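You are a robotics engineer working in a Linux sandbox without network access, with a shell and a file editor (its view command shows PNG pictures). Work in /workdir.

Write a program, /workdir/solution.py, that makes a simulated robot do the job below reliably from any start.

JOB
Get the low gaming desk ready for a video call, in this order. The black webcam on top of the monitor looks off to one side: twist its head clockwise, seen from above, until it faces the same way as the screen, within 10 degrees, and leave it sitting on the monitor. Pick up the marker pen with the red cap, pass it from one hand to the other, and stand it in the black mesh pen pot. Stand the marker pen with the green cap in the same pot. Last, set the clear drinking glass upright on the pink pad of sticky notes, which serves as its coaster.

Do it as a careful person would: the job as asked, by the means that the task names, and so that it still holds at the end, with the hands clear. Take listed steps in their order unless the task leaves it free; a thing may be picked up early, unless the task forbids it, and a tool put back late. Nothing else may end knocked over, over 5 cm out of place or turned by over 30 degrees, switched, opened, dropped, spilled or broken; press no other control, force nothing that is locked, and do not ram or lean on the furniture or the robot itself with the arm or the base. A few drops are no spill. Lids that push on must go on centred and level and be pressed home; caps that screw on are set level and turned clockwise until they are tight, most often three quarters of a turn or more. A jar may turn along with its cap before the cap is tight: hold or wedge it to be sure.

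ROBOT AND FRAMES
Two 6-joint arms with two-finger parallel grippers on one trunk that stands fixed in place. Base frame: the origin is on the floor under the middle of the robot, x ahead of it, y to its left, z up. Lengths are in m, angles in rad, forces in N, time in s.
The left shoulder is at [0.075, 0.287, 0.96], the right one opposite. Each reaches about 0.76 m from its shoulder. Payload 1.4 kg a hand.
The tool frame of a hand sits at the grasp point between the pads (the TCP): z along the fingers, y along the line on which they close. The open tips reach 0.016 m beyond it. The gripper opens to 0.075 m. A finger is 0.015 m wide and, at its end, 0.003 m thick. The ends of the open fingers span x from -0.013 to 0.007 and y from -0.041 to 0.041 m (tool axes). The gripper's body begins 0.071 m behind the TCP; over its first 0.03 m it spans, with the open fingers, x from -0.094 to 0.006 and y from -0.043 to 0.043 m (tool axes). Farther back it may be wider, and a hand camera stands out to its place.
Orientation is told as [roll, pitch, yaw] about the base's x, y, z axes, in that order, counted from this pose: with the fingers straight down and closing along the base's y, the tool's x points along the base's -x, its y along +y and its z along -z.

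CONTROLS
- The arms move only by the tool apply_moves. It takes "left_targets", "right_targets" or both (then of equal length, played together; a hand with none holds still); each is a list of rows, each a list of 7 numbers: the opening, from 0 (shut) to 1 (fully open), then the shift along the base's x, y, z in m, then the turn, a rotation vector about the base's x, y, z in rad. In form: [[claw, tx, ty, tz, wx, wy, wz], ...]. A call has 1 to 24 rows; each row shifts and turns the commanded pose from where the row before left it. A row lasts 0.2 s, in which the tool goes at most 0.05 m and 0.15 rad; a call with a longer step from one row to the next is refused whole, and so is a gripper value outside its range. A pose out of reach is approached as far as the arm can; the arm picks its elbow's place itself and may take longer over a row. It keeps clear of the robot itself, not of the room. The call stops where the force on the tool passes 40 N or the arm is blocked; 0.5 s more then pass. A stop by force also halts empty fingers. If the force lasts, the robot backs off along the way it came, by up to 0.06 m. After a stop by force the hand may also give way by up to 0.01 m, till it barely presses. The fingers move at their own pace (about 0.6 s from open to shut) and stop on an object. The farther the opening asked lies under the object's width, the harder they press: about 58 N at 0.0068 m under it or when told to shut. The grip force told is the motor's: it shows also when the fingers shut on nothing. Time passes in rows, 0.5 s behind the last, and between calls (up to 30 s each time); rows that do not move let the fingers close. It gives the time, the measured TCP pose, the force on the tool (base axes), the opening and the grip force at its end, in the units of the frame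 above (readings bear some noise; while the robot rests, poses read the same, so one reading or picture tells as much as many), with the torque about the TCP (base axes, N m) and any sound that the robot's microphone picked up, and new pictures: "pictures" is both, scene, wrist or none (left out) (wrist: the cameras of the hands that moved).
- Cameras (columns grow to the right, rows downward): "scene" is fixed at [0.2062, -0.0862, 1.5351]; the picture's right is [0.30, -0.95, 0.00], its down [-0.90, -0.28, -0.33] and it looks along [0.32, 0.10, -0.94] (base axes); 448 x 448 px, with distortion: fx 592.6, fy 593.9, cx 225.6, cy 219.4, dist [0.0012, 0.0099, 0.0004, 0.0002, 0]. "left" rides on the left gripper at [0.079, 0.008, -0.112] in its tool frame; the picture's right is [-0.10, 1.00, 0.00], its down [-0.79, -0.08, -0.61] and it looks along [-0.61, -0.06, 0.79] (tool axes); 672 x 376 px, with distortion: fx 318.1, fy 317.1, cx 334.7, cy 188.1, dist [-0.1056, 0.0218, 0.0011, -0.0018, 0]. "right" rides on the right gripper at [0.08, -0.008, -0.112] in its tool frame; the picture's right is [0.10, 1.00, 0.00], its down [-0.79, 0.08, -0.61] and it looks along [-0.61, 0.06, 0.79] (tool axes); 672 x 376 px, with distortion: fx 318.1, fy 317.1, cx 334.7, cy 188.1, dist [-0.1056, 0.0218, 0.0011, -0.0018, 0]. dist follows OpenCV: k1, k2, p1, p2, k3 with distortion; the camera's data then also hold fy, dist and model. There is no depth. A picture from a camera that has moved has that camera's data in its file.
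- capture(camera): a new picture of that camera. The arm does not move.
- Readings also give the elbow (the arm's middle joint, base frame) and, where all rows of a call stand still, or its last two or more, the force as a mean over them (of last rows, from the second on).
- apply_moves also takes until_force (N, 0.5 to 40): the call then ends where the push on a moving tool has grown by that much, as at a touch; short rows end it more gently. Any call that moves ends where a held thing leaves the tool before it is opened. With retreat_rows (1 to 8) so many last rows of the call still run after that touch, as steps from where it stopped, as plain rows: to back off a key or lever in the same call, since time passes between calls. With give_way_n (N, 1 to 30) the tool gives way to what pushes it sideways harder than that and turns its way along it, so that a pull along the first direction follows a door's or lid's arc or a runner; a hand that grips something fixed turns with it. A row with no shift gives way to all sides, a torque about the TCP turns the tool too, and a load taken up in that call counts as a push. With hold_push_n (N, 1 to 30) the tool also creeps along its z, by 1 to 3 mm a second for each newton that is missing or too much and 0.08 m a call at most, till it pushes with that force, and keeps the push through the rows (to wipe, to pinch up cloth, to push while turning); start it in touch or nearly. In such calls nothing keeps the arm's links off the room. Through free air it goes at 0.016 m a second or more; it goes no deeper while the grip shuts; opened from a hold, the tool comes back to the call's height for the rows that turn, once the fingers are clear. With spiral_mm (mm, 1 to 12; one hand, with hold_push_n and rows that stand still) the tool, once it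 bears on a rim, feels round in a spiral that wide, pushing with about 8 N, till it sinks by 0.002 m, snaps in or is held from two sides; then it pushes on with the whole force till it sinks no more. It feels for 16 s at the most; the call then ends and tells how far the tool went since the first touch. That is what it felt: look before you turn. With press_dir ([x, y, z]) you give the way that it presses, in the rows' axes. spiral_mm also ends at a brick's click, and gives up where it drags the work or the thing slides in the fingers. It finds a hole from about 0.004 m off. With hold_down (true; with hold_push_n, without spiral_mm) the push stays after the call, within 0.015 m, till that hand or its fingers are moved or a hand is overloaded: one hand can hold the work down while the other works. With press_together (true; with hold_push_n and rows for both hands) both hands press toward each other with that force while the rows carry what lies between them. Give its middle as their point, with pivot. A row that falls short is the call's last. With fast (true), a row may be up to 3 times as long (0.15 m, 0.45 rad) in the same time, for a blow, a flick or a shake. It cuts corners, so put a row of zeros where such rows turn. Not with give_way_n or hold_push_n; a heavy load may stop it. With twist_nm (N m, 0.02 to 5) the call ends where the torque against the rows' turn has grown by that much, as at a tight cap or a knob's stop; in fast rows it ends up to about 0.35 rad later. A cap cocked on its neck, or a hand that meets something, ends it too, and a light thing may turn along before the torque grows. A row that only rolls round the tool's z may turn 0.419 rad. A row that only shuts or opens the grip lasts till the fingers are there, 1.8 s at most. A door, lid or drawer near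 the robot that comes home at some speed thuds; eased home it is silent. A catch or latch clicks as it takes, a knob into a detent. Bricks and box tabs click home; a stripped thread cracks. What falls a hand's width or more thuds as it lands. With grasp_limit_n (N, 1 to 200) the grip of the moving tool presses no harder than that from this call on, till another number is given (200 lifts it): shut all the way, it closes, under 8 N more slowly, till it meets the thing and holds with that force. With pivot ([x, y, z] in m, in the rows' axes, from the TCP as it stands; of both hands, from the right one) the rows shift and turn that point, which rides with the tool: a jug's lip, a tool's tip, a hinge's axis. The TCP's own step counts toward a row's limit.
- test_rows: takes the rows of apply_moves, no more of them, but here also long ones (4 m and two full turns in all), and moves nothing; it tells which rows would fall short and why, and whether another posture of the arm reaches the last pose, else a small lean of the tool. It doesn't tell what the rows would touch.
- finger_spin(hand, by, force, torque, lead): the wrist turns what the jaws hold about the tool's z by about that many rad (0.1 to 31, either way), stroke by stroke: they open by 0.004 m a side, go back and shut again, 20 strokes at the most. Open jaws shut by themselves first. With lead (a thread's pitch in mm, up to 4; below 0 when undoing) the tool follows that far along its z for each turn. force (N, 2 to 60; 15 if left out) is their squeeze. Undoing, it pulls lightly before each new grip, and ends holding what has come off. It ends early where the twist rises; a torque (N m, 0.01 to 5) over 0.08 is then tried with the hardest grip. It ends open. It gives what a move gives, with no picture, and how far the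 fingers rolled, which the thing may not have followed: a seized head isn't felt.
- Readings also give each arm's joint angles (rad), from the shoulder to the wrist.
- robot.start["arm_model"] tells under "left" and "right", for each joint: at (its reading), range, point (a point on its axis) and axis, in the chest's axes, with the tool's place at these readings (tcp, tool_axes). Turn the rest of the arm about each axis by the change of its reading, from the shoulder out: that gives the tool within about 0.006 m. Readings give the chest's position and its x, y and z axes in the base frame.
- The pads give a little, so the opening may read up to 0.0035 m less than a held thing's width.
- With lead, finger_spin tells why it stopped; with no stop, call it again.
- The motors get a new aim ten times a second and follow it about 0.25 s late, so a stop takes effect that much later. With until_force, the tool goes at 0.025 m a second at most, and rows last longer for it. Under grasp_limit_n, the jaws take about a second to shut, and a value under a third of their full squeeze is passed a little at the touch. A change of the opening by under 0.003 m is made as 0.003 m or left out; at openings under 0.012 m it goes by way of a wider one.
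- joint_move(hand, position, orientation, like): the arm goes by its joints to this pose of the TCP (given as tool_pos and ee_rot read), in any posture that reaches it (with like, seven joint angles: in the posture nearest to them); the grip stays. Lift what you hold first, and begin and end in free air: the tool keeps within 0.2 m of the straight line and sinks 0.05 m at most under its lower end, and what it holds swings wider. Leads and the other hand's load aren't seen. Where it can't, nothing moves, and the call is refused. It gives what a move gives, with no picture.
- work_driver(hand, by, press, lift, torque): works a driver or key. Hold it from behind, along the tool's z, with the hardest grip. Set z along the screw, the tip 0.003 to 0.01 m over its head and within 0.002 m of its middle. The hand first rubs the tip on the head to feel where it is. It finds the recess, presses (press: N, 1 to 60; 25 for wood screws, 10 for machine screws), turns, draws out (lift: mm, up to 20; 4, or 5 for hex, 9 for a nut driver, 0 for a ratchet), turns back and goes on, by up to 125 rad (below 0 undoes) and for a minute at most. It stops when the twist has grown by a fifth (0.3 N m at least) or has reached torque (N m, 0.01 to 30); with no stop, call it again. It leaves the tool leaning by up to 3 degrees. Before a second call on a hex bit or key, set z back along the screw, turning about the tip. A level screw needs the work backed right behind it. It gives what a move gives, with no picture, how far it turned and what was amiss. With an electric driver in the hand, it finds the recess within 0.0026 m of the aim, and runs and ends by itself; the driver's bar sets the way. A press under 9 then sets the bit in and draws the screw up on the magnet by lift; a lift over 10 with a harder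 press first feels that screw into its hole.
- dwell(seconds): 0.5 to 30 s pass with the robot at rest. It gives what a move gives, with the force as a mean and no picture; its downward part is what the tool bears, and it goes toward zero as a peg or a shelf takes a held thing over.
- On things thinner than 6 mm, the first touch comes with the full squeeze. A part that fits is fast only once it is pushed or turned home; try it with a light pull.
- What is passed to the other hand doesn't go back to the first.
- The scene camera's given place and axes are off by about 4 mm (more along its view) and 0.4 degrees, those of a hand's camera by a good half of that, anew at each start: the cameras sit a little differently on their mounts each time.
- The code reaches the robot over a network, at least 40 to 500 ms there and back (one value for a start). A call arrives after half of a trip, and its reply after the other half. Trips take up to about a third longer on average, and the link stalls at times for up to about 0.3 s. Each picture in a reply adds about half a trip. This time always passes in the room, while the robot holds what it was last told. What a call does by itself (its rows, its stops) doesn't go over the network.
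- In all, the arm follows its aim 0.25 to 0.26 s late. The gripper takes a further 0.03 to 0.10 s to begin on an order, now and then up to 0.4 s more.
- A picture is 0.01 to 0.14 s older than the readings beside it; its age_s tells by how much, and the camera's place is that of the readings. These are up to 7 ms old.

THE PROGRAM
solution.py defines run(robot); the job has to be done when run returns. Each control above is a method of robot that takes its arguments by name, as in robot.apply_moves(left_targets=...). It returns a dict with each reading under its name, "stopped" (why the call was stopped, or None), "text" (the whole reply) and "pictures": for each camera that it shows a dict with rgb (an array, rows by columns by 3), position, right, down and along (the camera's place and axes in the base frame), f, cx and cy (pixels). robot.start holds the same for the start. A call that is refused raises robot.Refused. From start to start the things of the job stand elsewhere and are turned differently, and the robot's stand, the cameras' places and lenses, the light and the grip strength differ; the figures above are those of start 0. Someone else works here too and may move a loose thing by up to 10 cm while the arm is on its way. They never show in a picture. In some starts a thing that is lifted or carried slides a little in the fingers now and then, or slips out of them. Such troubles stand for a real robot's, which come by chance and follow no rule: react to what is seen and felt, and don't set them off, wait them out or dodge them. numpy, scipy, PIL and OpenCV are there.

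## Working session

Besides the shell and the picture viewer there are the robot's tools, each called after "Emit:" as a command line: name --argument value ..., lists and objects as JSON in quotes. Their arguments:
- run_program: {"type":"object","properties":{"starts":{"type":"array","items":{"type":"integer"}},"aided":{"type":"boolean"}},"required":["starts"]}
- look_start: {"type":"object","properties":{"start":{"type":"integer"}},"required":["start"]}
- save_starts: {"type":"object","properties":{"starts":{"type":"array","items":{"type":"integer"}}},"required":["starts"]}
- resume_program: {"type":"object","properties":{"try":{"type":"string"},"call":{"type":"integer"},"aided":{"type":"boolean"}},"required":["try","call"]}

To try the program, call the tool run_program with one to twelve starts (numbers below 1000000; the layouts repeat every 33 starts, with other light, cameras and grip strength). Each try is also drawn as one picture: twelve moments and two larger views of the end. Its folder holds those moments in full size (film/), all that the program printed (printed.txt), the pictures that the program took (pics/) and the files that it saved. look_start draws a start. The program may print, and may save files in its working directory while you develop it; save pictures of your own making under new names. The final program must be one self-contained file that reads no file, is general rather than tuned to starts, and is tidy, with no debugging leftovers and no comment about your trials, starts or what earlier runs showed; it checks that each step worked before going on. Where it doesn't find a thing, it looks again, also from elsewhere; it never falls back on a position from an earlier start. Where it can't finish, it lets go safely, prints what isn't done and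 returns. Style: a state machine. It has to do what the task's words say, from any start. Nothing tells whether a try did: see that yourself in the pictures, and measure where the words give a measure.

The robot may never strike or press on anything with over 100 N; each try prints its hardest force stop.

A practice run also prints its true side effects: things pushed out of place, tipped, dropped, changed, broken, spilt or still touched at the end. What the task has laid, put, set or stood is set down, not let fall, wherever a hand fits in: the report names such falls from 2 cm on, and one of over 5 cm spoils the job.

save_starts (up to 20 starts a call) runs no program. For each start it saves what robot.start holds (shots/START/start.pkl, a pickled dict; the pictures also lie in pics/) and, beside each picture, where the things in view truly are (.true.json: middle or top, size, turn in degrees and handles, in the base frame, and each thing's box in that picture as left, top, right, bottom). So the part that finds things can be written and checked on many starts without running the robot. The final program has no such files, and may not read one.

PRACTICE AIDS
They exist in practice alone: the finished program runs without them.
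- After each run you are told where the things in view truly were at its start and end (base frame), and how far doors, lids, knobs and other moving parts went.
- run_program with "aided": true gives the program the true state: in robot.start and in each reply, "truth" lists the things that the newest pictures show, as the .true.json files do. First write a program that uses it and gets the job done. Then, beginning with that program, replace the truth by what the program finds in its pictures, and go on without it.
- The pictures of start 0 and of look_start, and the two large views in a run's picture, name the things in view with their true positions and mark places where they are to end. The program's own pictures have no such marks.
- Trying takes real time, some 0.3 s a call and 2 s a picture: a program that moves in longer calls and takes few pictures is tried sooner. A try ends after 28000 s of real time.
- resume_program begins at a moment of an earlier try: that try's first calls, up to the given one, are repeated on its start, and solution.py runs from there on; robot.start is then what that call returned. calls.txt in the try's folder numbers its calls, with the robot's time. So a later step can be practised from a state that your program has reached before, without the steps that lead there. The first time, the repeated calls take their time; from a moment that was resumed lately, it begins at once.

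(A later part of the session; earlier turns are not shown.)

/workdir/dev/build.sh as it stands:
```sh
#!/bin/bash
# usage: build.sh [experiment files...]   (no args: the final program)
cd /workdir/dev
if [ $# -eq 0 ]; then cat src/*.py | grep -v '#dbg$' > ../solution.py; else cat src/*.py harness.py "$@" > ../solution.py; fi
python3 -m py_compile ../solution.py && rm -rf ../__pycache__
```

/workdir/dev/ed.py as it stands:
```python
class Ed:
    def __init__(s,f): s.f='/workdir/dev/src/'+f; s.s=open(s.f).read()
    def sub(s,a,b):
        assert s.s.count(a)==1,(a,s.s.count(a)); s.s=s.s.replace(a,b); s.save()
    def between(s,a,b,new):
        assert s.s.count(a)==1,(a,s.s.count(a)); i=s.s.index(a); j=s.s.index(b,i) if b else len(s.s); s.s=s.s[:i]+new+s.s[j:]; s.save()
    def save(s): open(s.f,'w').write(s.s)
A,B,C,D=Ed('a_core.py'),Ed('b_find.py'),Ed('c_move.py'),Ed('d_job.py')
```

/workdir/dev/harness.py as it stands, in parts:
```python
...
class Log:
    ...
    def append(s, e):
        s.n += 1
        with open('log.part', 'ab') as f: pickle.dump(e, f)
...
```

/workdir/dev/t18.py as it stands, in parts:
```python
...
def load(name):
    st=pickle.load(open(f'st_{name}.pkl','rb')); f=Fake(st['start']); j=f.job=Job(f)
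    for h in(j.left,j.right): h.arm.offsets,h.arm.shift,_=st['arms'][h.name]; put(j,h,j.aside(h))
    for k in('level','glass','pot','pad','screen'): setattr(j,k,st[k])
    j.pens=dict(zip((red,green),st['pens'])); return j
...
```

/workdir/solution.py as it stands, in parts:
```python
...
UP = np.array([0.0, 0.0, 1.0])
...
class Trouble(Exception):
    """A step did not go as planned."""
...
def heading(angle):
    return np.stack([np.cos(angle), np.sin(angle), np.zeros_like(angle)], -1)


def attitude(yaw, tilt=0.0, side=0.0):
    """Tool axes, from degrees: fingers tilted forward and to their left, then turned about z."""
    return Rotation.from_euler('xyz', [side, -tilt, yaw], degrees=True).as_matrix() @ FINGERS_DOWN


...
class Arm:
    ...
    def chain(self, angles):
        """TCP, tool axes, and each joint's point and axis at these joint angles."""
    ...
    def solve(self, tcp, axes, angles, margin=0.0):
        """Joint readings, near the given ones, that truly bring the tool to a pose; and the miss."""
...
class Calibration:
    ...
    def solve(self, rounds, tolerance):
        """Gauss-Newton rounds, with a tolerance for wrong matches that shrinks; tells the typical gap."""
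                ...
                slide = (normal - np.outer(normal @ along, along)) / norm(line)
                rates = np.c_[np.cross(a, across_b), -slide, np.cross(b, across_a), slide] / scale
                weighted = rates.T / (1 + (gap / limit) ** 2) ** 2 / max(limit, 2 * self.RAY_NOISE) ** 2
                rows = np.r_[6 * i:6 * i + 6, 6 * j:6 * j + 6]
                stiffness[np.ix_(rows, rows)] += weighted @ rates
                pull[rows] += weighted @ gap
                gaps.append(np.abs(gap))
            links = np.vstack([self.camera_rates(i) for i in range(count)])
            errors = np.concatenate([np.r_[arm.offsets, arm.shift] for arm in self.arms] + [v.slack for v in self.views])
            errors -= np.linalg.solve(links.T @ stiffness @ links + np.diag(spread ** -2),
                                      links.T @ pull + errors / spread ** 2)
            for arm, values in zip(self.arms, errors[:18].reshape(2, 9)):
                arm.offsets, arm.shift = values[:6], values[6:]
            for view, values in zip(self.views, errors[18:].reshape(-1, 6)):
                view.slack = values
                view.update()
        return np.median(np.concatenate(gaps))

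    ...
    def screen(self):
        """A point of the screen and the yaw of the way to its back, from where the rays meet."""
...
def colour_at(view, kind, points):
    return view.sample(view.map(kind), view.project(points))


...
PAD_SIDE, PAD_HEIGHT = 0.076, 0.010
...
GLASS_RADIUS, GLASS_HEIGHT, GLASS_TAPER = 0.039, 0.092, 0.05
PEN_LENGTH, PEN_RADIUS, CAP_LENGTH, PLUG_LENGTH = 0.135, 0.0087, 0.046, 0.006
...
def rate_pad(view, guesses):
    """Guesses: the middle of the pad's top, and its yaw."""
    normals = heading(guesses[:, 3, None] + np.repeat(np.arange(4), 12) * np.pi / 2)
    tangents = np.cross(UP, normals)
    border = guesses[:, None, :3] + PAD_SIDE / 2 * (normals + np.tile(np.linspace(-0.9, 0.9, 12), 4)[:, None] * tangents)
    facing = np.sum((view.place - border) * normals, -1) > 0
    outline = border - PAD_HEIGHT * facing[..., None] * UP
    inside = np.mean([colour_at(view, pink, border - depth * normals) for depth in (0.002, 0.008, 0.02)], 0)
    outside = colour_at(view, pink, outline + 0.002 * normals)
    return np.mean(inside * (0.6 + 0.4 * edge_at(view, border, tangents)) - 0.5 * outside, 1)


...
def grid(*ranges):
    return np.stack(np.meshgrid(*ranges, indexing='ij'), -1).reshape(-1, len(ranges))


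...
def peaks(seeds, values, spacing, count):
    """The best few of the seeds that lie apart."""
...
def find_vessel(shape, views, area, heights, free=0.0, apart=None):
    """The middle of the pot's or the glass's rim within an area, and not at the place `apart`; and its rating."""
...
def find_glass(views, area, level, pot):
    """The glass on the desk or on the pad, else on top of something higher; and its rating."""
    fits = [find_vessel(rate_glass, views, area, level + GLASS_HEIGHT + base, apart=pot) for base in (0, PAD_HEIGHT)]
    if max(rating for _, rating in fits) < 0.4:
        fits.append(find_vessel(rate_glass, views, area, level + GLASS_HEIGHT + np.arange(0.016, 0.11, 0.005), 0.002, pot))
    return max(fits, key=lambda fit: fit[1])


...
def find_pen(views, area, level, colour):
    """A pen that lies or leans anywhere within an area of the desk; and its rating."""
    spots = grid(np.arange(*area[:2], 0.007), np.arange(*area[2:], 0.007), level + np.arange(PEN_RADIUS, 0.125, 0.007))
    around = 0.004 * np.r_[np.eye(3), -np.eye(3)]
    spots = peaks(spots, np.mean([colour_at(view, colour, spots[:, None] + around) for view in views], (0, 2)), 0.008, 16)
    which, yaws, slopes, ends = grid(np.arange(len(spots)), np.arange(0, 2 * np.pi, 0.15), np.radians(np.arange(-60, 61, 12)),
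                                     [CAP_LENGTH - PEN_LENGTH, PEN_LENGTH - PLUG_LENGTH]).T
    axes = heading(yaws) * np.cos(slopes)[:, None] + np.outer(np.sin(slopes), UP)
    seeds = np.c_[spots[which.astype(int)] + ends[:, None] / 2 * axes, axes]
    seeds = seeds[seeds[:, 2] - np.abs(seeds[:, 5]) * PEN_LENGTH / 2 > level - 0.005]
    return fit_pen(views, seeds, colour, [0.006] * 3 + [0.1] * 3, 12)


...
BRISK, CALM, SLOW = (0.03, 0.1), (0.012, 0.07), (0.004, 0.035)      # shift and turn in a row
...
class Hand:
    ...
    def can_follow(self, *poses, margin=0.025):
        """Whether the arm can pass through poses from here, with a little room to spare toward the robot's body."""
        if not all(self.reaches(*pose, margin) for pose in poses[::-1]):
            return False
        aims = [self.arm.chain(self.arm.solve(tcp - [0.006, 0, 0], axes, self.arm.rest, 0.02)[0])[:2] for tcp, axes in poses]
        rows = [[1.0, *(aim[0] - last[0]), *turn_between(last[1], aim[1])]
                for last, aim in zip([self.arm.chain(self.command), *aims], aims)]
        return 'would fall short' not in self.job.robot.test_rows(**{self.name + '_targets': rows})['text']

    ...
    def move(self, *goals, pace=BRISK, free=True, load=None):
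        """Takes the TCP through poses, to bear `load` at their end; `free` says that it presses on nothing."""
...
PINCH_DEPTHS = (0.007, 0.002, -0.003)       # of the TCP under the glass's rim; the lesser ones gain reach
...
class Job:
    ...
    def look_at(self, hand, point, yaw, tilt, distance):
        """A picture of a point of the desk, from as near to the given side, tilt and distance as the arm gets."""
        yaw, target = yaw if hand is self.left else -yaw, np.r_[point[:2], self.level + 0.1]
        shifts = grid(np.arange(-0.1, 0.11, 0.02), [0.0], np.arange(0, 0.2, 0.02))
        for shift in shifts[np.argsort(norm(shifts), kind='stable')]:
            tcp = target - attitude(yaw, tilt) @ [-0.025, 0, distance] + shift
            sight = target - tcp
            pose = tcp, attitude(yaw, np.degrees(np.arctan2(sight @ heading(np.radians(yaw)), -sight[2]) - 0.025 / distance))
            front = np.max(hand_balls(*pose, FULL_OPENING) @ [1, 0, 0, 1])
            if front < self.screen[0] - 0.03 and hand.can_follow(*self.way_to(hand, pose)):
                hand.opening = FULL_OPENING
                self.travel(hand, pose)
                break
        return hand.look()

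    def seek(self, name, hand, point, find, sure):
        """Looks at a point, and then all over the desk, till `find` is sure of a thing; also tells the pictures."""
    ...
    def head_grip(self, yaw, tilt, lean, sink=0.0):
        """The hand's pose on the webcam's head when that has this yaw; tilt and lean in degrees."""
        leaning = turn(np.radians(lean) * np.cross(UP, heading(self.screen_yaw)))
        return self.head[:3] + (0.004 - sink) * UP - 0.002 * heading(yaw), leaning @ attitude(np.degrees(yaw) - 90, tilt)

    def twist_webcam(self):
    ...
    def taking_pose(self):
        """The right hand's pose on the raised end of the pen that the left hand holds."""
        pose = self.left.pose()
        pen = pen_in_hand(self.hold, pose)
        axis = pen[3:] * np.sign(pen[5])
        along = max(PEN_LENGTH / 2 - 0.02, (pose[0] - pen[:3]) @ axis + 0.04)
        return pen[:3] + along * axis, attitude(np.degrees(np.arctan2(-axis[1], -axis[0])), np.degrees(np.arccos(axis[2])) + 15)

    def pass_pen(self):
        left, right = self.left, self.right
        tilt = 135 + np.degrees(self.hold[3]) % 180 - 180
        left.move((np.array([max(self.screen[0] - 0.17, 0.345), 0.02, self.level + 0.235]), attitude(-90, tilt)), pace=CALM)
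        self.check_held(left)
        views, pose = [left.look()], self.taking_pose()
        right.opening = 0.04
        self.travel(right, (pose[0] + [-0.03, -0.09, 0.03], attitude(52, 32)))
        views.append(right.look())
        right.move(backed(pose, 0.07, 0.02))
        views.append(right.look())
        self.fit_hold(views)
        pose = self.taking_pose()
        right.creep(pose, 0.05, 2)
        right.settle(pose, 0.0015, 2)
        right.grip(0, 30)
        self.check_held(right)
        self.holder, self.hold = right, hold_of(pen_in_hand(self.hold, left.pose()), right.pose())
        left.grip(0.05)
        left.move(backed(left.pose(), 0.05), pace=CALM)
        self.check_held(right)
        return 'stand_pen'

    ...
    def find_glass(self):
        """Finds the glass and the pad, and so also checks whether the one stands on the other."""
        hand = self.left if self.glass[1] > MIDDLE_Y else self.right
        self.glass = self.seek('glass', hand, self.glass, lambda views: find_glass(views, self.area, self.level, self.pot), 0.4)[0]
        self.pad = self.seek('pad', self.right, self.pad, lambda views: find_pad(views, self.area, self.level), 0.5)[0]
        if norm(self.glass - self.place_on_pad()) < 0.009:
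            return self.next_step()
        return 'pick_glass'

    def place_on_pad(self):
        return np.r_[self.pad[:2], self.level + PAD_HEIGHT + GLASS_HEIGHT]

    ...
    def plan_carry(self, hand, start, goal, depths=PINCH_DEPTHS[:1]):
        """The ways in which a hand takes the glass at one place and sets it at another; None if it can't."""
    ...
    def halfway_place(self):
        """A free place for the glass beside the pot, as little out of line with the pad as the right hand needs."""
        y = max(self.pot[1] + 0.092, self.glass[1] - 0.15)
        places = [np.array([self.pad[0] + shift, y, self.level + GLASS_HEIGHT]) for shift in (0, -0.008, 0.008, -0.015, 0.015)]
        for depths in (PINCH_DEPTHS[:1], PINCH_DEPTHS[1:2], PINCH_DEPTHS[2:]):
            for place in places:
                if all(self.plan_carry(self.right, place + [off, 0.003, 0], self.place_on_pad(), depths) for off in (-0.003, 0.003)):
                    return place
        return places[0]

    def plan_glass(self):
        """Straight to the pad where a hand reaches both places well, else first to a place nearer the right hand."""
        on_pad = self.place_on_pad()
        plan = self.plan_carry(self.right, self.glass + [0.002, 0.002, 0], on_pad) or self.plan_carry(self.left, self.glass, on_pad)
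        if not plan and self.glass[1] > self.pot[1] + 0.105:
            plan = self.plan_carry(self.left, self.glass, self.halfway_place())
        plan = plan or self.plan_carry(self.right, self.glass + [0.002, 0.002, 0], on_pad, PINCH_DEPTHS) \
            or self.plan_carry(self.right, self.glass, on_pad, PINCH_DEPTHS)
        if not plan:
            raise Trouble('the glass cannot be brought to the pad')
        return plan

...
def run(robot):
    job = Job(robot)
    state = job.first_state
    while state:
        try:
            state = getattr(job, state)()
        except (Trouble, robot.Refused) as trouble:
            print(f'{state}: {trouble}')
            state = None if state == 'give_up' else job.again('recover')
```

```bash
cd /workdir/dev; python3 - <<'E'
exec(open('ed.py').read())
A.sub('''            errors = np.concatenate([np.r_[arm.offsets, arm.shift] for arm in self.arms] + [v.slack for v in self.views])
''','''            errors = np.concatenate([np.r_[arm.offsets, arm.shift] for arm in self.arms]
                                    + [view.slack for view in self.views])
''')
B.sub('''    border = guesses[:, None, :3] + PAD_SIDE / 2 * (normals + np.tile(np.linspace(-0.9, 0.9, 12), 4)[:, None] * tangents)
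''','''    along = np.tile(np.linspace(-0.9, 0.9, 12), 4)[:, None]
    border = guesses[:, None, :3] + PAD_SIDE / 2 * (normals + along * tangents)
''')
B.sub('''        fits.append(find_vessel(rate_glass, views, area, level + GLASS_HEIGHT + np.arange(0.016, 0.11, 0.005), 0.002, pot))
''','''        heights = level + GLASS_HEIGHT + np.arange(0.016, 0.11, 0.005)
        fits.append(find_vessel(rate_glass, views, area, heights, 0.002, pot))
''')
B.between('''    around = 0.004 * np.r_[np.eye(3), -np.eye(3)]
''','''    axes = heading(yaws) * np.cos(slopes)''','''    specks = spots[:, None] + 0.004 * np.r_[np.eye(3), -np.eye(3)]
    spots = peaks(spots, np.mean([colour_at(view, colour, specks) for view in views], (0, 2)), 0.008, 16)
    which, yaws, slopes, ends = grid(np.arange(len(spots)), np.arange(0, 2 * np.pi, 0.15),
                                     np.radians(np.arange(-60, 61, 12)),
                                     [CAP_LENGTH - PEN_LENGTH, PEN_LENGTH - PLUG_LENGTH]).T
''')
C.sub('''        aims = [self.arm.chain(self.arm.solve(tcp - [0.006, 0, 0], axes, self.arm.rest, 0.02)[0])[:2] for tcp, axes in poses]
''','''        aims = [self.arm.chain(self.arm.solve(tcp - [0.006, 0, 0], axes, self.arm.rest, 0.02)[0])[:2]
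                for tcp, axes in poses]
''')
D.sub('''            pose = tcp, attitude(yaw, np.degrees(np.arctan2(sight @ heading(np.radians(yaw)), -sight[2]) - 0.025 / distance))
''','''            slant = np.arctan2(sight @ heading(np.radians(yaw)), -sight[2])
            pose = tcp, attitude(yaw, np.degrees(slant - 0.025 / distance))
''')
D.sub('''        return self.head[:3] + (0.004 - sink) * UP - 0.002 * heading(yaw), leaning @ attitude(np.degrees(yaw) - 90, tilt)
''','''        return (self.head[:3] + (0.004 - sink) * UP - 0.002 * heading(yaw),
                leaning @ attitude(np.degrees(yaw) - 90, tilt))
''')
D.sub('''        return pen[:3] + along * axis, attitude(np.degrees(np.arctan2(-axis[1], -axis[0])), np.degrees(np.arccos(axis[2])) + 15)
''','''        return (pen[:3] + along * axis,
                attitude(np.degrees(np.arctan2(-axis[1], -axis[0])), np.degrees(np.arccos(axis[2])) + 15))
''')
D.sub('''        left.move((np.array([max(self.screen[0] - 0.17, 0.345), 0.02, self.level + 0.235]), attitude(-90, tilt)), pace=CALM)
''','''        place = np.array([max(self.screen[0] - 0.17, 0.345), 0.02, self.level + 0.235])
        left.move((place, attitude(-90, tilt)), pace=CALM)
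''')
D.sub('''        self.glass = self.seek('glass', hand, self.glass, lambda views: find_glass(views, self.area, self.level, self.pot), 0.4)[0]
''','''        self.glass = self.seek('glass', hand, self.glass,
                               lambda views: find_glass(views, self.area, self.level, self.pot), 0.4)[0]
''')
D.sub('''        places = [np.array([self.pad[0] + shift, y, self.level + GLASS_HEIGHT]) for shift in (0, -0.008, 0.008, -0.015, 0.015)]
''','''        places = grid(self.pad[0] + np.array([0, -0.008, 0.008, -0.015, 0.015]), [y], [self.level + GLASS_HEIGHT])
''')
D.sub('''                if all(self.plan_carry(self.right, place + [off, 0.003, 0], self.place_on_pad(), depths) for off in (-0.003, 0.003)):
''','''                if all(self.plan_carry(self.right, place + [off, 0.003, 0], self.place_on_pad(), depths)
                       for off in (-0.003, 0.003)):
''')
D.between('''        on_pad = self.place_on_pad()
        plan = self.plan_carry(self.right, self.glass + [0.002''','''        if not plan:
            raise Trouble('the glass cannot''','''        on_pad, farther = self.place_on_pad(), self.glass + [0.002, 0.002, 0]
        plan = self.plan_carry(self.right, farther, on_pad) or self.plan_carry(self.left, self.glass, on_pad)
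        if not plan and self.glass[1] > self.pot[1] + 0.105:
            plan = self.plan_carry(self.left, self.glass, self.halfway_place())
        plan = plan or self.plan_carry(self.right, farther, on_pad, PINCH_DEPTHS) \\
            or self.plan_carry(self.right, self.glass, on_pad, PINCH_DEPTHS)
''')
D.sub("except (Trouble, robot.Refused) as trouble:","except (Trouble, robot.Refused, np.linalg.LinAlgError, cv2.error) as trouble:")
E
./build.sh; awk 'length>120{print FNR": "$0}' ../solution.py; diff <(cat src_028/*.py) <(cat src/*.py) | grep -c '^[<>]'; grep -n -i -E 'start [0-9]|trial|earlier run|debug|dbg|truth|open\(|pickle|import ' ../solution.py; grep -n '#' ../solution.py | grep -v -- '-----' | cut -c1-170
# replay a logged run through the tidied source: it must send exactly the same rows
cat > t24.py <<'E'
import sys,pickle,numpy as np
L=pickle.load(open(f'/workdir/runs/{sys.argv[1]}/log.pkl','rb'))
G={}; exec(compile(open('/workdir/solution.py').read(),'sol','exec'),G)
class R:
    class Refused(Exception): pass
    def __init__(s): s.i=0; s.start=L[0][3]; s.worst=0
    def __getattr__(s,name):
        def call(**kw):
            s.i+=1
            while L[s.i][0]: s.i+=1
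            assert L[s.i][1]==name,(s.i,L[s.i][1],name)
            for k in kw:
                if k.endswith('targets'): s.worst=max(s.worst,np.abs(np.array(kw[k])-np.array(L[s.i][2][k])).max())
            return L[s.i][3]
        return call
r=R(); G['run'](r); print(sys.argv[1],r.i,len(L)-1,'largest difference',r.worst)
E
(OMP_NUM_THREADS=1 timeout 500 python3 t24.py 028_start413 | cut -c1-100 &  OMP_NUM_THREADS=1 timeout 500 python3 t24.py 028_start497; wait) 2>&1 | tail
```

```text
47
8:from functools import lru_cache
10:import cv2
11:import numpy as np
12:from scipy.spatial.distance import cdist
13:from scipy.spatial.transform import Rotation
19:DESK_GUESS = 0.31       # about how high a low desk is; the pictures tell it exactly
60:    STIFFNESS = np.array([80.0, 80.0, 80.0, 10.0, 10.0, 10.0])      # N m a rad
68:        self.low[2] = max(self.low[2], 0.5)     # a straighter elbow gains little reach and may snap through
76:        self.offsets = np.zeros(6)      # true minus read joint angles
77:        self.shift = np.zeros(3)        # true minus read place of the TCP, in tool axes
78:        self.mount = np.zeros(3)        # true minus told place of the camera on the hand
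79:        self.slack = np.zeros(6)        # further turn and shift of the hand in its present posture
404:# Each function rates an array of guesses against one picture: 0 for no likeness, near 1 at best.
611:# Bodies are sets of balls: rows of x, y, z and radius.
640:BRISK, CALM, SLOW = (0.03, 0.1), (0.012, 0.07), (0.004, 0.035)      # shift and turn in a row
676:        self.load, self.load_at = 0.0, np.zeros(3)      # the weight that the hand bears, and where, in tool axes
789:# Poses of the left hand, as TCP and attitude; the right hand's are their mirror image about MIDDLE_Y.
791:CLEAR_HEIGHT = DESK_GUESS + 0.22      # a hand this high passes over all that is loose on the desk
797:DESK_LOOKS = [(0, -5, 0.24), (-45, 15, 0.19), (-90, 15, 0.17)]      # yaw, tilt and distance from the thing
798:WATCH = (-90, 35, 0.28)     # the same, for the left hand while the right one works
800:WEBCAM_LEAN = 0.05      # the webcam sits on the monitor leaning back by this much
802:PINCH_DEPTHS = (0.007, 0.002, -0.003)       # of the TCP under the glass's rim; the lesser ones gain reach
804:# Each step: what it does, its first state, and the colour of its pen.
1269:        # The pot and the pens may hide part of the glass: a faint likeness will do if it confirms the place.
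set_glass: the right hand was stopped (stopped in row 6 (right hand): the held thing left the tool; 
The job is done.
028_start413 411 412 largest difference 0
The job is done.
028_start497 512 512 largest difference 0
```

Emit:
run_program --starts '[70001,70002,70003,70004,70005,70006,70007,70008,70009,70010]'

```text
start 70001: the program ran to its end; ended at 419 s after 223 calls; force stops 0; side effects: none; picture: runs/029_start70001/film.png
truly, at the start (base frame, m): webcam head middle [0.513, -0.004, 0.739], turned to 40.0 degrees (shut -60.0, open 60.0); marker pen middle [0.293, -0.01, 0.409], turned -90.0 degrees; pen pot middle [0.302, -0.15, 0.357], turned -90.0 degrees; marker pen middle [0.317, -0.01, 0.409], turned -90.0 degrees; tumbler middle [0.305, -0.01, 0.354], turned -90.0 degrees; sticky notes middle [0.305, -0.245, 0.313], turned -90.0 degrees; webcam middle [0.519, -0.004, 0.695], turned -90.0 degrees
truly, at the end (base frame, m): webcam head middle [0.512, -0.007, 0.739], turned to 0.3 degrees (shut -60.0, open 60.0); marker pen middle [0.296, -0.154, 0.374], turned 168.0 degrees; pen pot middle [0.302, -0.15, 0.357], turned -90.0 degrees; marker pen middle [0.296, -0.133, 0.377], turned 169.0 degrees; tumbler middle [0.306, -0.244, 0.364], turned -85.0 degrees; sticky notes middle [0.305, -0.245, 0.313], turned -90.0 degrees; lamp plug middle [0.209, 0.44, 0.5], turned -6.0 degrees; decimal key middle [0.377, -0.251, 0.332], slid to -0.0 (shut 0.0, open 0.004); keypad enter key middle [0.386, -0.269, 0.333], slid to -0.0 (shut 0.0, open 0.004); keypad zero key middle [0.377, -0.232, 0.332], slid to -0.0 (shut 0.0, open 0.004); forward mouse button middle [0.391, -0.312, 0.33], slid to -0.0 (shut 0.0, open 0.001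); mouse middle [0.379, -0.342, 0.329], turned -99.0 degrees; keypad three key middle [0.396, -0.251, 0.333], slid to -0.0 (shut 0.0, open 0.004); forward arrow key middle [0.378, -0.209, 0.332], slid to -0.0 (shut 0.0, open 0.004); keypad two key middle [0.396, -0.232, 0.333], slid to -0.0 (shut 0.0, open 0.004); main mouse button middle [0.414, -0.331, 0.334], slid to -0.0 (shut 0.0, open 0.001)
truly, parts that move: webcam head turns from -60 (shut) to 60 (open) degrees: 40 at the start, 0.3 to 40 on the way, 0.3 at the end; monitor screen turns from -4 (shut) to 15 (open) degrees: -0 at the start, -0.2 to -0 on the way, -0.2 at the end; back arrow key slides from 0 (shut) to 4 (open) mm: -0 at the start, -0 to -0 on the way, -0 at the end; down arrow key slides from 0 (shut) to 4 (open) mm: -0 at the start, -0 to -0 on the way, -0 at the end; second control key slides from 0 (shut) to 4 (open) mm: -0 at the start, -0 to -0 on the way, -0 at the end; up arrow key slides from 0 (shut) to 4 (open) mm: -0 at the start, -0 to -0 on the way, -0 at the end; second shift key slides from 0 (shut) to 4 (open) mm: -0 at the start, -0 to -0 on the way, -0 at the end; forward arrow key slides from 0 (shut) to 4 (open) mm: -0 at the start, -0 to -0 on the way, -0 at the end
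The job is done.

start 70002: the program ran to its end; ended at 503 s after 346 calls; force stops 0; side effects: none; picture: runs/029_start70002/film.png
truly, at the start (base frame, m): webcam head middle [0.513, 0.096, 0.739], turned to 40.0 degrees (shut -60.0, open 60.0); marker pen middle [0.293, 0.09, 0.409], turned -90.0 degrees; pen pot middle [0.302, -0.05, 0.357], turned -90.0 degrees; marker pen middle [0.317, 0.09, 0.409], turned -90.0 degrees; tumbler middle [0.305, 0.09, 0.354], turned -90.0 degrees; sticky notes middle [0.305, -0.145, 0.313], turned -90.0 degrees; webcam middle [0.519, 0.096, 0.695], turned -90.0 degrees; monitor screen middle [0.511, 0.039, 0.524], turned to -0.0 degrees (shut -4.0, open 15.0)
truly, at the end (base frame, m): webcam head middle [0.512, 0.094, 0.739], turned to 0.1 degrees (shut -60.0, open 60.0); marker pen middle [0.282, -0.049, 0.379], turned 158.0 degrees; pen pot middle [0.302, -0.05, 0.357], turned -90.0 degrees; marker pen middle [0.296, -0.036, 0.377], turned 151.0 degrees; tumbler middle [0.304, -0.141, 0.364], turned -145.0 degrees; sticky notes middle [0.305, -0.145, 0.313], turned -90.0 degrees; webcam middle [0.519, 0.094, 0.695], turned -91.0 degrees; headset middle [0.358, 0.302, 0.37], turned -90.0 degrees; monitor screen middle [0.511, 0.039, 0.524], turned to -0.2 degrees (shut -4.0, open 15.0); menu mouse button middle [0.408, -0.263, 0.334], slid to -0.0 (shut 0.0, open 0.001); scroll wheel middle [0.414, -0.247, 0.334], turned to -0.0 degrees (shut 0.0, open 360.0); main mouse button middle [0.414, -0.231, 0.334], slid to -0.0 (shut 0.0, open 0.001); headset volume wheel middle [0.304, 0.224, 0.336], turned to 120.0 degrees (shut 0.0, open 240.0); mouse middle [0.379, -0.242, 0.329], turned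 -99.0 degrees; forward mouse button middle [0.391, -0.213, 0.33], slid to -0.0 (shut 0.0, open 0.001); control key middle [0.384, 0.191, 0.332], slid to -0.0 (shut 0.0, open 0.004)
truly, parts that move: webcam head turns from -60 (shut) to 60 (open) degrees: 40 at the start, 0.1 to 40 on the way, 0.1 at the end; monitor screen turns from -4 (shut) to 15 (open) degrees: -0 at the start, -0.2 to -0 on the way, -0.2 at the end; keypad enter key slides from 0 (shut) to 4 (open) mm: -0 at the start, -0 to -0 on the way, -0 at the end; decimal key slides from 0 (shut) to 4 (open) mm: -0 at the start, -0 to -0 on the way, -0 at the end; keypad three key slides from 0 (shut) to 4 (open) mm: -0 at the start, -0 to -0 on the way, -0 at the end; keypad zero key slides from 0 (shut) to 4 (open) mm: -0 at the start, -0 to -0 on the way, -0 at the end; keypad two key slides from 0 (shut) to 4 (open) mm: -0 at the start, -0 to -0 on the way, -0 at the end; keypad six key slides from 0 (shut) to 4 (open) mm: -0 at the start, -0 to -0 on the way, -0 at the end
The job is done.

start 70003: the program ran to its end; ended at 526 s after 365 calls; force stops 0; side effects: none; picture: runs/029_start70003/film.png
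truly, at the start (base frame, m): webcam head middle [0.563, 0.096, 0.739], turned to 40.0 degrees (shut -60.0, open 60.0); marker pen middle [0.343, 0.09, 0.409], turned -90.0 degrees; pen pot middle [0.352, -0.05, 0.357], turned -90.0 degrees; marker pen middle [0.367, 0.09, 0.409], turned -90.0 degrees; tumbler middle [0.355, 0.09, 0.354], turned -90.0 degrees; sticky notes middle [0.355, -0.145, 0.313], turned -90.0 degrees; webcam middle [0.569, 0.096, 0.695], turned -90.0 degrees
truly, at the end (base frame, m): webcam head middle [0.562, 0.094, 0.739], turned to 0.3 degrees (shut -60.0, open 60.0); marker pen middle [0.337, -0.047, 0.378], turned 154.0 degrees; pen pot middle [0.352, -0.05, 0.357], turned -90.0 degrees; marker pen middle [0.348, -0.03, 0.378], turned 157.0 degrees; tumbler middle [0.356, -0.144, 0.364], turned -140.0 degrees; sticky notes middle [0.355, -0.145, 0.313], turned -90.0 degrees; webcam middle [0.569, 0.094, 0.695], turned -92.0 degrees; headset middle [0.407, 0.303, 0.37], turned -90.0 degrees; headset volume wheel middle [0.354, 0.224, 0.336], turned to 120.0 degrees (shut 0.0, open 240.0); menu mouse button middle [0.458, -0.263, 0.334], slid to -0.0 (shut 0.0, open 0.001); scroll wheel middle [0.464, -0.247, 0.334], turned to -0.0 degrees (shut 0.0, open 360.0); mouse middle [0.429, -0.242, 0.329], turned -99.0 degrees; monitor screen middle [0.561, 0.04, 0.524], turned to -0.2 degrees (shut -4.0, open 15.0); main mouse button middle [0.464, -0.231, 0.334], slid to -0.0 (shut 0.0, open 0.001); forward mouse button middle [0.441, -0.212, 0.33], slid to -0.0 (shut 0.0, open 0.001); control key middle [0.434, 0.191, 0.332], slid to -0.0 (shut 0.0, open 0.004)
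truly, parts that move: webcam head turns from -60 (shut) to 60 (open) degrees: 40 at the start, 0.3 to 40 on the way, 0.3 at the end; monitor screen turns from -4 (shut) to 15 (open) degrees: -0 at the start, -0.2 to -0 on the way, -0.2 at the end; decimal key slides from 0 (shut) to 4 (open) mm: -0 at the start, -0 to -0 on the way, -0 at the end; keypad enter key slides from 0 (shut) to 4 (open) mm: -0 at the start, -0 to -0 on the way, -0 at the end; keypad zero key slides from 0 (shut) to 4 (open) mm: -0 at the start, -0 to -0 on the way, -0 at the end; keypad three key slides from 0 (shut) to 4 (open) mm: -0 at the start, -0 to -0 on the way, -0 at the end; forward arrow key slides from 0 (shut) to 4 (open) mm: -0 at the start, -0 to -0 on the way, -0 at the end; keypad two key slides from 0 (shut) to 4 (open) mm: -0 at the start, -0 to -0 on the way, -0 at the end
The job is done.

start 70004: the program ran to its end; ended at 487 s after 229 calls; force stops 0; side effects: none; picture: runs/029_start70004/film.png
truly, at the start (base frame, m): webcam head middle [0.563, 0.046, 0.739], turned to 40.0 degrees (shut -60.0, open 60.0); marker pen middle [0.343, 0.04, 0.409], turned -90.0 degrees; pen pot middle [0.352, -0.1, 0.357], turned -90.0 degrees; marker pen middle [0.367, 0.04, 0.409], turned -90.0 degrees; tumbler middle [0.355, 0.04, 0.354], turned -90.0 degrees; sticky notes middle [0.355, -0.195, 0.313], turned -90.0 degrees; webcam middle [0.569, 0.046, 0.695], turned -90.0 degrees
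truly, at the end (base frame, m): webcam head middle [0.562, 0.044, 0.739], turned to -0.8 degrees (shut -60.0, open 60.0); marker pen middle [0.337, -0.101, 0.378], turned 172.0 degrees; pen pot middle [0.352, -0.1, 0.357], turned -90.0 degrees; marker pen middle [0.345, -0.081, 0.378], turned 175.0 degrees; tumbler middle [0.353, -0.193, 0.364], turned -86.0 degrees; sticky notes middle [0.356, -0.195, 0.313], turned -90.0 degrees; lamp plug middle [0.259, 0.49, 0.5], turned -6.0 degrees; decimal key middle [0.427, -0.201, 0.332], slid to -0.0 (shut 0.0, open 0.004); keypad enter key middle [0.436, -0.219, 0.333], slid to -0.0 (shut 0.0, open 0.004); keypad zero key middle [0.428, -0.182, 0.332], slid to -0.0 (shut 0.0, open 0.004); forward mouse button middle [0.441, -0.262, 0.33], slid to -0.0 (shut 0.0, open 0.001); mouse middle [0.429, -0.292, 0.329], turned -99.0 degrees; keypad three key middle [0.446, -0.201, 0.333], slid to -0.0 (shut 0.0, open 0.004); forward arrow key middle [0.428, -0.159, 0.332], slid to -0.0 (shut 0.0, open 0.004); keypad two key middle [0.446, -0.182, 0.333], slid to -0.0 (shut 0.0, open 0.004); main mouse button middle [0.464, -0.281, 0.334], slid to -0.0 (shut 0.0, open 0.001)
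truly, parts that move: webcam head turns from -60 (shut) to 60 (open) degrees: 40 at the start, -0.8 to 40 on the way, -0.8 at the end; monitor screen turns from -4 (shut) to 15 (open) degrees: -0 at the start, -0.2 to -0 on the way, -0.2 at the end; keypad zero key slides from 0 (shut) to 4 (open) mm: -0 at the start, -0 to -0 on the way, -0 at the end; forward arrow key slides from 0 (shut) to 4 (open) mm: -0 at the start, -0 to -0 on the way, -0 at the end; decimal key slides from 0 (shut) to 4 (open) mm: -0 at the start, -0 to -0 on the way, -0 at the end; down arrow key slides from 0 (shut) to 4 (open) mm: -0 at the start, -0 to -0 on the way, -0 at the end; keypad two key slides from 0 (shut) to 4 (open) mm: -0 at the start, -0 to -0 on the way, -0 at the end; keypad one key slides from 0 (shut) to 4 (open) mm: -0 at the start, -0 to -0 on the way, -0 at the end
The job is done.

start 70005: the program ran to its end; ended at 444 s after 218 calls; force stops 0; side effects: none; picture: runs/029_start70005/film.png
truly, at the start (base frame, m): webcam head middle [0.513, 0.046, 0.739], turned to 40.0 degrees (shut -60.0, open 60.0); marker pen middle [0.293, 0.04, 0.409], turned -90.0 degrees; pen pot middle [0.302, -0.1, 0.357], turned -90.0 degrees; marker pen middle [0.317, 0.04, 0.409], turned -90.0 degrees; tumbler middle [0.305, 0.04, 0.354], turned -90.0 degrees; sticky notes middle [0.305, -0.195, 0.313], turned -90.0 degrees; webcam middle [0.519, 0.046, 0.695], turned -90.0 degrees; monitor screen middle [0.511, -0.01, 0.524], turned to -0.0 degrees (shut -4.0, open 15.0)
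truly, at the end (base frame, m): webcam head middle [0.513, 0.044, 0.739], turned to -1.3 degrees (shut -60.0, open 60.0); marker pen middle [0.287, -0.101, 0.378], turned 167.0 degrees; pen pot middle [0.302, -0.1, 0.357], turned -90.0 degrees; marker pen middle [0.295, -0.084, 0.378], turned 161.0 degrees; tumbler middle [0.305, -0.192, 0.364], turned -121.0 degrees; sticky notes middle [0.305, -0.195, 0.313], turned -90.0 degrees; webcam middle [0.519, 0.044, 0.695], turned -90.0 degrees; headset middle [0.357, 0.253, 0.37], turned -90.0 degrees; menu mouse button middle [0.408, -0.313, 0.334], slid to -0.0 (shut 0.0, open 0.001); scroll wheel middle [0.414, -0.297, 0.334], turned to -0.0 degrees (shut 0.0, open 360.0); main mouse button middle [0.414, -0.281, 0.334], slid to -0.0 (shut 0.0, open 0.001); mouse middle [0.379, -0.292, 0.329], turned -99.0 degrees; keypad enter key middle [0.386, -0.219, 0.333], slid to -0.0 (shut 0.0, open 0.004); lamp cord middle [0.279, 0.415, 0.359]; decimal key middle [0.377, -0.2, 0.332], slid to -0.0 (shut 0.0, open 0.004); plus key middle [0.423, -0.22, 0.334], slid to -0.0 (shut 0.0, open 0.004)
truly, parts that move: webcam head turns from -60 (shut) to 60 (open) degrees: 40 at the start, -1.3 to 40 on the way, -1.3 at the end; monitor screen turns from -4 (shut) to 15 (open) degrees: -0 at the start, -0.2 to -0 on the way, -0.2 at the end; forward arrow key slides from 0 (shut) to 4 (open) mm: -0 at the start, -0 to -0 on the way, -0 at the end; keypad zero key slides from 0 (shut) to 4 (open) mm: -0 at the start, -0 to -0 on the way, -0 at the end; down arrow key slides from 0 (shut) to 4 (open) mm: -0 at the start, -0 to -0 on the way, -0 at the end; keypad one key slides from 0 (shut) to 4 (open) mm: -0 at the start, -0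 to -0 on the way, -0 at the end; keypad two key slides from 0 (shut) to 4 (open) mm: -0 at the start, -0 to -0 on the way, -0 at the end; decimal key slides from 0 (shut) to 4 (open) mm: -0 at the start, -0 to -0 on the way, -0 at the end
The job is done.

start 70006: the program ran to its end; ended at 314 s after 151 calls; force stops 0; side effects: none; picture: runs/029_start70006/film.png
truly, at the start (base frame, m): webcam head middle [0.513, -0.004, 0.739], turned to 40.0 degrees (shut -60.0, open 60.0); marker pen middle [0.293, -0.01, 0.409], turned -90.0 degrees; pen pot middle [0.302, -0.15, 0.357], turned -90.0 degrees; marker pen middle [0.317, -0.01, 0.409], turned -90.0 degrees; tumbler middle [0.305, -0.01, 0.354], turned -90.0 degrees; sticky notes middle [0.305, -0.245, 0.313], turned -90.0 degrees; webcam middle [0.519, -0.004, 0.695], turned -90.0 degrees
truly, at the end (base frame, m): webcam head middle [0.512, -0.005, 0.739], turned to -1.0 degrees (shut -60.0, open 60.0); marker pen middle [0.29, -0.148, 0.376], turned 163.0 degrees; pen pot middle [0.302, -0.15, 0.357], turned -90.0 degrees; marker pen middle [0.317, -0.01, 0.409], turned -90.0 degrees; tumbler middle [0.305, -0.01, 0.354], turned -90.0 degrees; sticky notes middle [0.305, -0.245, 0.313], turned -90.0 degrees; monitor screen middle [0.511, -0.061, 0.524], turned to -0.2 degrees (shut -4.0, open 15.0); webcam middle [0.519, -0.005, 0.695], turned -91.0 degrees; lamp cord middle [0.279, 0.364, 0.359]; headset middle [0.357, 0.203, 0.37], turned -90.0 degrees; keypad enter key middle [0.386, -0.269, 0.333], slid to -0.0 (shut 0.0, open 0.004); decimal key middle [0.377, -0.251, 0.332], slid to -0.0 (shut 0.0, open 0.004); keypad three key middle [0.396, -0.251, 0.333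], slid to -0.0 (shut 0.0, open 0.004); plus key middle [0.423, -0.27, 0.334], slid to -0.0 (shut 0.0, open 0.004); keypad six key middle [0.414, -0.251, 0.334], slid to -0.0 (shut 0.0, open 0.004); keypad zero key middle [0.377, -0.232, 0.332], slid to -0.0 (shut 0.0, open 0.004)
truly, parts that move: webcam head turns from -60 (shut) to 60 (open) degrees: 40 at the start, -1 to 40 on the way, -1 at the end; monitor screen turns from -4 (shut) to 15 (open) degrees: -0 at the start, -0.2 to -0 on the way, -0.2 at the end; back arrow key slides from 0 (shut) to 4 (open) mm: -0 at the start, -0 to -0 on the way, -0 at the end; down arrow key slides from 0 (shut) to 4 (open) mm: -0 at the start, -0 to -0 on the way, -0 at the end; up arrow key slides from 0 (shut) to 4 (open) mm: -0 at the start, -0 to -0 on the way, -0 at the end; forward arrow key slides from 0 (shut) to 4 (open) mm: -0 at the start, -0 to -0 on the way, -0 at the end; second control key slides from 0 (shut) to 4 (open) mm: -0 at the start, -0 to -0 on the way, -0 at the end; second shift key slides from 0 (shut) to 4 (open) mm: -0 at the start, -0 to -0 on the way, -0 at the end
stand_pen: the right hand was stopped (right hand out of reach, approached as far as the arm can)
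pick_pen: the pen is out of reach
find_pen: the left hand was stopped (left hand out of reach, approached as far as the arm can)
find_pen: the left hand was stopped (left hand out of reach, approached as far as the arm can)
find_pen: the left hand was stopped (left hand out of reach, approached as far as the arm can)
pick_pen: the pen is out of reach
pick_pen: the pen is out of reach
Not done: pass the red pen over and stand it in the pot; stand the green pen in the pot; set the glass on the pad; take the hands clear

start 70007: the program ran to its end; ended at 527 s after 356 calls; force stops 0; side effects: none; picture: runs/029_start70007/film.png
truly, at the start (base frame, m): webcam head middle [0.513, 0.096, 0.739], turned to 40.0 degrees (shut -60.0, open 60.0); marker pen middle [0.293, 0.09, 0.409], turned -90.0 degrees; pen pot middle [0.302, -0.05, 0.357], turned -90.0 degrees; marker pen middle [0.317, 0.09, 0.409], turned -90.0 degrees; tumbler middle [0.305, 0.09, 0.354], turned -90.0 degrees; sticky notes middle [0.305, -0.145, 0.313], turned -90.0 degrees; webcam middle [0.519, 0.096, 0.695], turned -90.0 degrees
truly, at the end (base frame, m): webcam head middle [0.512, 0.092, 0.739], turned to 0.3 degrees (shut -60.0, open 60.0); marker pen middle [0.296, -0.048, 0.373], turned 145.0 degrees; pen pot middle [0.302, -0.05, 0.357], turned -90.0 degrees; marker pen middle [0.303, -0.027, 0.379], turned 160.0 degrees; tumbler middle [0.305, -0.142, 0.364], turned -120.0 degrees; sticky notes middle [0.305, -0.145, 0.313], turned -90.0 degrees; webcam middle [0.519, 0.092, 0.695], turned -92.0 degrees; headset middle [0.358, 0.303, 0.37], turned -90.0 degrees; monitor screen middle [0.511, 0.039, 0.524], turned to -0.2 degrees (shut -4.0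, open 15.0); menu mouse button middle [0.408, -0.263, 0.334], slid to -0.0 (shut 0.0, open 0.001); main mouse button middle [0.414, -0.231, 0.334], slid to -0.0 (shut 0.0, open 0.001); headset volume wheel middle [0.304, 0.224, 0.336], turned to 120.0 degrees (shut 0.0, open 240.0); forward mouse button middle [0.391, -0.212, 0.33], slid to -0.0 (shut 0.0, open 0.001); mouse middle [0.379, -0.242, 0.329], turned -99.0 degrees; control key middle [0.384, 0.191, 0.332], slid to -0.0 (shut 0.0, open 0.004); keypad enter key middle [0.386, -0.169, 0.333], slid to -0.0 (shut 0.0, open 0.004)
truly, parts that move: webcam head turns from -60 (shut) to 60 (open) degrees: 40 at the start, 0.3 to 40 on the way, 0.3 at the end; monitor screen turns from -4 (shut) to 15 (open) degrees: -0 at the start, -0.2 to -0 on the way, -0.2 at the end; keypad enter key slides from 0 (shut) to 4 (open) mm: -0 at the start, -0 to -0 on the way, -0 at the end; decimal key slides from 0 (shut) to 4 (open) mm: -0 at the start, -0 to -0 on the way, -0 at the end; keypad three key slides from 0 (shut) to 4 (open) mm: -0 at the start, -0 to -0 on the way, -0 at the end; keypad zero key slides from 0 (shut) to 4 (open) mm: -0 at the start, -0 to -0 on the way, -0 at the end; keypad six key slides from 0 (shut) to 4 (open) mm: -0 at the start, -0 to -0 on the way, -0 at the end; plus key slides from 0 (shut) to 4 (open) mm: -0 at the start, -0 to -0 on the way, -0 at the end
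The job is done.

start 70008: the program ran to its end; ended at 497 s after 369 calls; force stops 0; side effects: none; picture: runs/029_start70008/film.png
truly, at the start (base frame, m): webcam head middle [0.563, 0.096, 0.739], turned to 40.0 degrees (shut -60.0, open 60.0); marker pen middle [0.343, 0.09, 0.409], turned -90.0 degrees; pen pot middle [0.352, -0.05, 0.357], turned -90.0 degrees; marker pen middle [0.367, 0.09, 0.409], turned -90.0 degrees; tumbler middle [0.355, 0.09, 0.354], turned -90.0 degrees; sticky notes middle [0.355, -0.145, 0.313], turned -90.0 degrees; webcam middle [0.569, 0.096, 0.695], turned -90.0 degrees; extension lead plug middle [0.309, 0.536, 0.76], turned -6.0 degrees
truly, at the end (base frame, m): webcam head middle [0.562, 0.093, 0.739], turned to 0.5 degrees (shut -60.0, open 60.0); marker pen middle [0.339, -0.043, 0.377], turned 145.0 degrees; pen pot middle [0.352, -0.05, 0.357], turned -90.0 degrees; marker pen middle [0.352, -0.028, 0.379], turned 153.0 degrees; tumbler middle [0.357, -0.141, 0.364], turned -141.0 degrees; sticky notes middle [0.355, -0.145, 0.313], turned -90.0 degrees; webcam middle [0.569, 0.093, 0.695], turned -91.0 degrees; headset middle [0.407, 0.303, 0.37], turned -90.0 degrees; headset volume wheel middle [0.354, 0.224, 0.336], turned to 120.0 degrees (shut 0.0, open 240.0); monitor screen middle [0.561, 0.039, 0.524], turned to -0.2 degrees (shut -4.0, open 15.0); menu mouse button middle [0.458, -0.263, 0.334], slid to -0.0 (shut 0.0, open 0.001); scroll wheel middle [0.464, -0.247, 0.334], turned to -0.0 degrees (shut 0.0, open 360.0); mouse middle [0.429, -0.242, 0.329], turned -99.0 degrees; main mouse button middle [0.464, -0.231, 0.334], slid to -0.0 (shut 0.0, open 0.001); control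 key middle [0.434, 0.191, 0.332], slid to -0.0 (shut 0.0, open 0.004); forward mouse button middle [0.441, -0.212, 0.33], slid to -0.0 (shut 0.0, open 0.001)
truly, parts that move: webcam head turns from -60 (shut) to 60 (open) degrees: 40 at the start, 0.5 to 40 on the way, 0.5 at the end; monitor screen turns from -4 (shut) to 15 (open) degrees: -0 at the start, -0.2 to -0 on the way, -0.2 at the end; decimal key slides from 0 (shut) to 4 (open) mm: -0 at the start, -0 to -0 on the way, -0 at the end; keypad enter key slides from 0 (shut) to 4 (open) mm: -0 at the start, -0 to -0 on the way, -0 at the end; keypad zero key slides from 0 (shut) to 4 (open) mm: -0 at the start, -0 to -0 on the way, -0 at the end; keypad three key slides from 0 (shut) to 4 (open) mm: -0 at the start, -0 to -0 on the way, -0 at the end; keypad two key slides from 0 (shut) to 4 (open) mm: -0 at the start, -0 to -0 on the way, -0 at the end; forward arrow key slides from 0 (shut) to 4 (open) mm: -0 at the start, -0 to -0 on the way, -0 at the end
The job is done.

start 70009: the program ran to its end; ended at 452 s after 226 calls; force stops 0; side effects: none; picture: runs/029_start70009/film.png
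truly, at the start (base frame, m): webcam head middle [0.563, 0.046, 0.739], turned to 40.0 degrees (shut -60.0, open 60.0); marker pen middle [0.343, 0.04, 0.409], turned -90.0 degrees; pen pot middle [0.352, -0.1, 0.357], turned -90.0 degrees; marker pen middle [0.367, 0.04, 0.409], turned -90.0 degrees; tumbler middle [0.355, 0.04, 0.354], turned -90.0 degrees; sticky notes middle [0.355, -0.195, 0.313], turned -90.0 degrees; webcam middle [0.569, 0.046, 0.695], turned -90.0 degrees
truly, at the end (base frame, m): webcam head middle [0.561, 0.044, 0.739], turned to 0.0 degrees (shut -60.0, open 60.0); marker pen middle [0.337, -0.103, 0.378], turned 166.0 degrees; pen pot middle [0.352, -0.1, 0.357], turned -90.0 degrees; marker pen middle [0.345, -0.085, 0.378], turned 163.0 degrees; tumbler middle [0.355, -0.192, 0.364], turned -88.0 degrees; sticky notes middle [0.356, -0.195, 0.313], turned -90.0 degrees; headset middle [0.407, 0.253, 0.37], turned -90.0 degrees; webcam middle [0.569, 0.044, 0.695], turned -92.0 degrees; lamp cord middle [0.329, 0.414, 0.359]; menu mouse button middle [0.458, -0.313, 0.334], slid to -0.0 (shut 0.0, open 0.001); forward mouse button middle [0.441, -0.262, 0.33], slid to -0.0 (shut 0.0, open 0.001); headset volume wheel middle [0.354, 0.174, 0.336], turned to 120.0 degrees (shut 0.0, open 240.0); scroll wheel middle [0.464, -0.297, 0.334], turned to -0.0 degrees (shut 0.0, open 360.0); main mouse button middle [0.464, -0.281, 0.334], slid to -0.0 (shut 0.0, open 0.001); mouse middle [0.429, -0.292, 0.329], turned -99.0 degrees; keypad enter key middle [0.436, -0.219, 0.333], slid to -0.0 (shut 0.0, open 0.004)
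truly, parts that move: webcam head turns from -60 (shut) to 60 (open) degrees: 40 at the start, 0 to 40 on the way, 0 at the end; monitor screen turns from -4 (shut) to 15 (open) degrees: -0 at the start, -0.2 to -0 on the way, -0.2 at the end; keypad zero key slides from 0 (shut) to 4 (open) mm: -0 at the start, -0 to -0 on the way, -0 at the end; forward arrow key slides from 0 (shut) to 4 (open) mm: -0 at the start, -0 to -0 on the way, -0 at the end; decimal key slides from 0 (shut) to 4 (open) mm: -0 at the start, -0 to -0 on the way, -0 at the end; down arrow key slides from 0 (shut) to 4 (open) mm: -0 at the start, -0 to -0 on the way, -0 at the end; keypad two key slides from 0 (shut) to 4 (open) mm: -0 at the start, -0 to -0 on the way, -0 at the end; keypad one key slides from 0 (shut) to 4 (open) mm: -0 at the start, -0 to -0 on the way, -0 at the end
The job is done.

start 70010: the program ran to its end; ended at 402 s after 217 calls; force stops 0; side effects: none; picture: runs/029_start70010/film.png
truly, at the start (base frame, m): webcam head middle [0.513, 0.046, 0.739], turned to 40.0 degrees (shut -60.0, open 60.0); marker pen middle [0.293, 0.04, 0.409], turned -90.0 degrees; pen pot middle [0.302, -0.1, 0.357], turned -90.0 degrees; marker pen middle [0.317, 0.04, 0.409], turned -90.0 degrees; tumbler middle [0.305, 0.04, 0.354], turned -90.0 degrees; sticky notes middle [0.305, -0.195, 0.313], turned -90.0 degrees; webcam middle [0.519, 0.046, 0.695], turned -90.0 degrees; monitor screen middle [0.511, -0.01, 0.524], turned to -0.0 degrees (shut -4.0, open 15.0)
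truly, at the end (base frame, m): webcam head middle [0.514, 0.045, 0.739], turned to -1.3 degrees (shut -60.0, open 60.0); marker pen middle [0.287, -0.099, 0.378], turned 167.0 degrees; pen pot middle [0.302, -0.1, 0.357], turned -90.0 degrees; marker pen middle [0.297, -0.081, 0.377], turned 170.0 degrees; tumbler middle [0.304, -0.194, 0.364], turned -142.0 degrees; sticky notes middle [0.305, -0.195, 0.313], turned -90.0 degrees; decimal key middle [0.377, -0.2, 0.332], slid to -0.0 (shut 0.0, open 0.004); keypad enter key middle [0.386, -0.219, 0.333], slid to -0.0 (shut 0.0, open 0.004); webcam middle [0.519, 0.045, 0.695], turned -90.0 degrees; keypad zero key middle [0.378, -0.182, 0.332], slid to -0.0 (shut 0.0, open 0.004); forward mouse button middle [0.391, -0.262, 0.33], slid to -0.0 (shut 0.0, open 0.001); mouse middle [0.379, -0.292, 0.329], turned -99.0 degrees; keypad three key middle [0.396, -0.201, 0.333], slid to -0.0 (shut 0.0, open 0.004); forward arrow key middle [0.378, -0.159, 0.332], slid to -0.0 (shut 0.0, open 0.004); keypad two key middle [0.396, -0.182, 0.333], slid to -0.0 (shut 0.0, open 0.004); lamp plug middle [0.209, 0.49, 0.5], turned -6.0 degrees
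truly, parts that move: webcam head turns from -60 (shut) to 60 (open) degrees: 40 at the start, -1.3 to 40.1 on the way, -1.3 at the end; monitor screen turns from -4 (shut) to 15 (open) degrees: -0 at the start, -0.2 to -0 on the way, -0.2 at the end; keypad zero key slides from 0 (shut) to 4 (open) mm: -0 at the start, -0 to -0 on the way, -0 at the end; forward arrow key slides from 0 (shut) to 4 (open) mm: -0 at the start, -0 to -0 on the way, -0 at the end; decimal key slides from 0 (shut) to 4 (open) mm: -0 at the start, -0 to -0 on the way, -0 at the end; keypad two key slides from 0 (shut) to 4 (open) mm: -0 at the start, -0 to -0 on the way, -0 at the end; keypad one key slides from 0 (shut) to 4 (open) mm: -0 at the start, -0 to -0 on the way, -0 at the end; down arrow key slides from 0 (shut) to 4 (open) mm: -0 at the start, -0 to -0 on the way, -0 at the end
The job is done.
```

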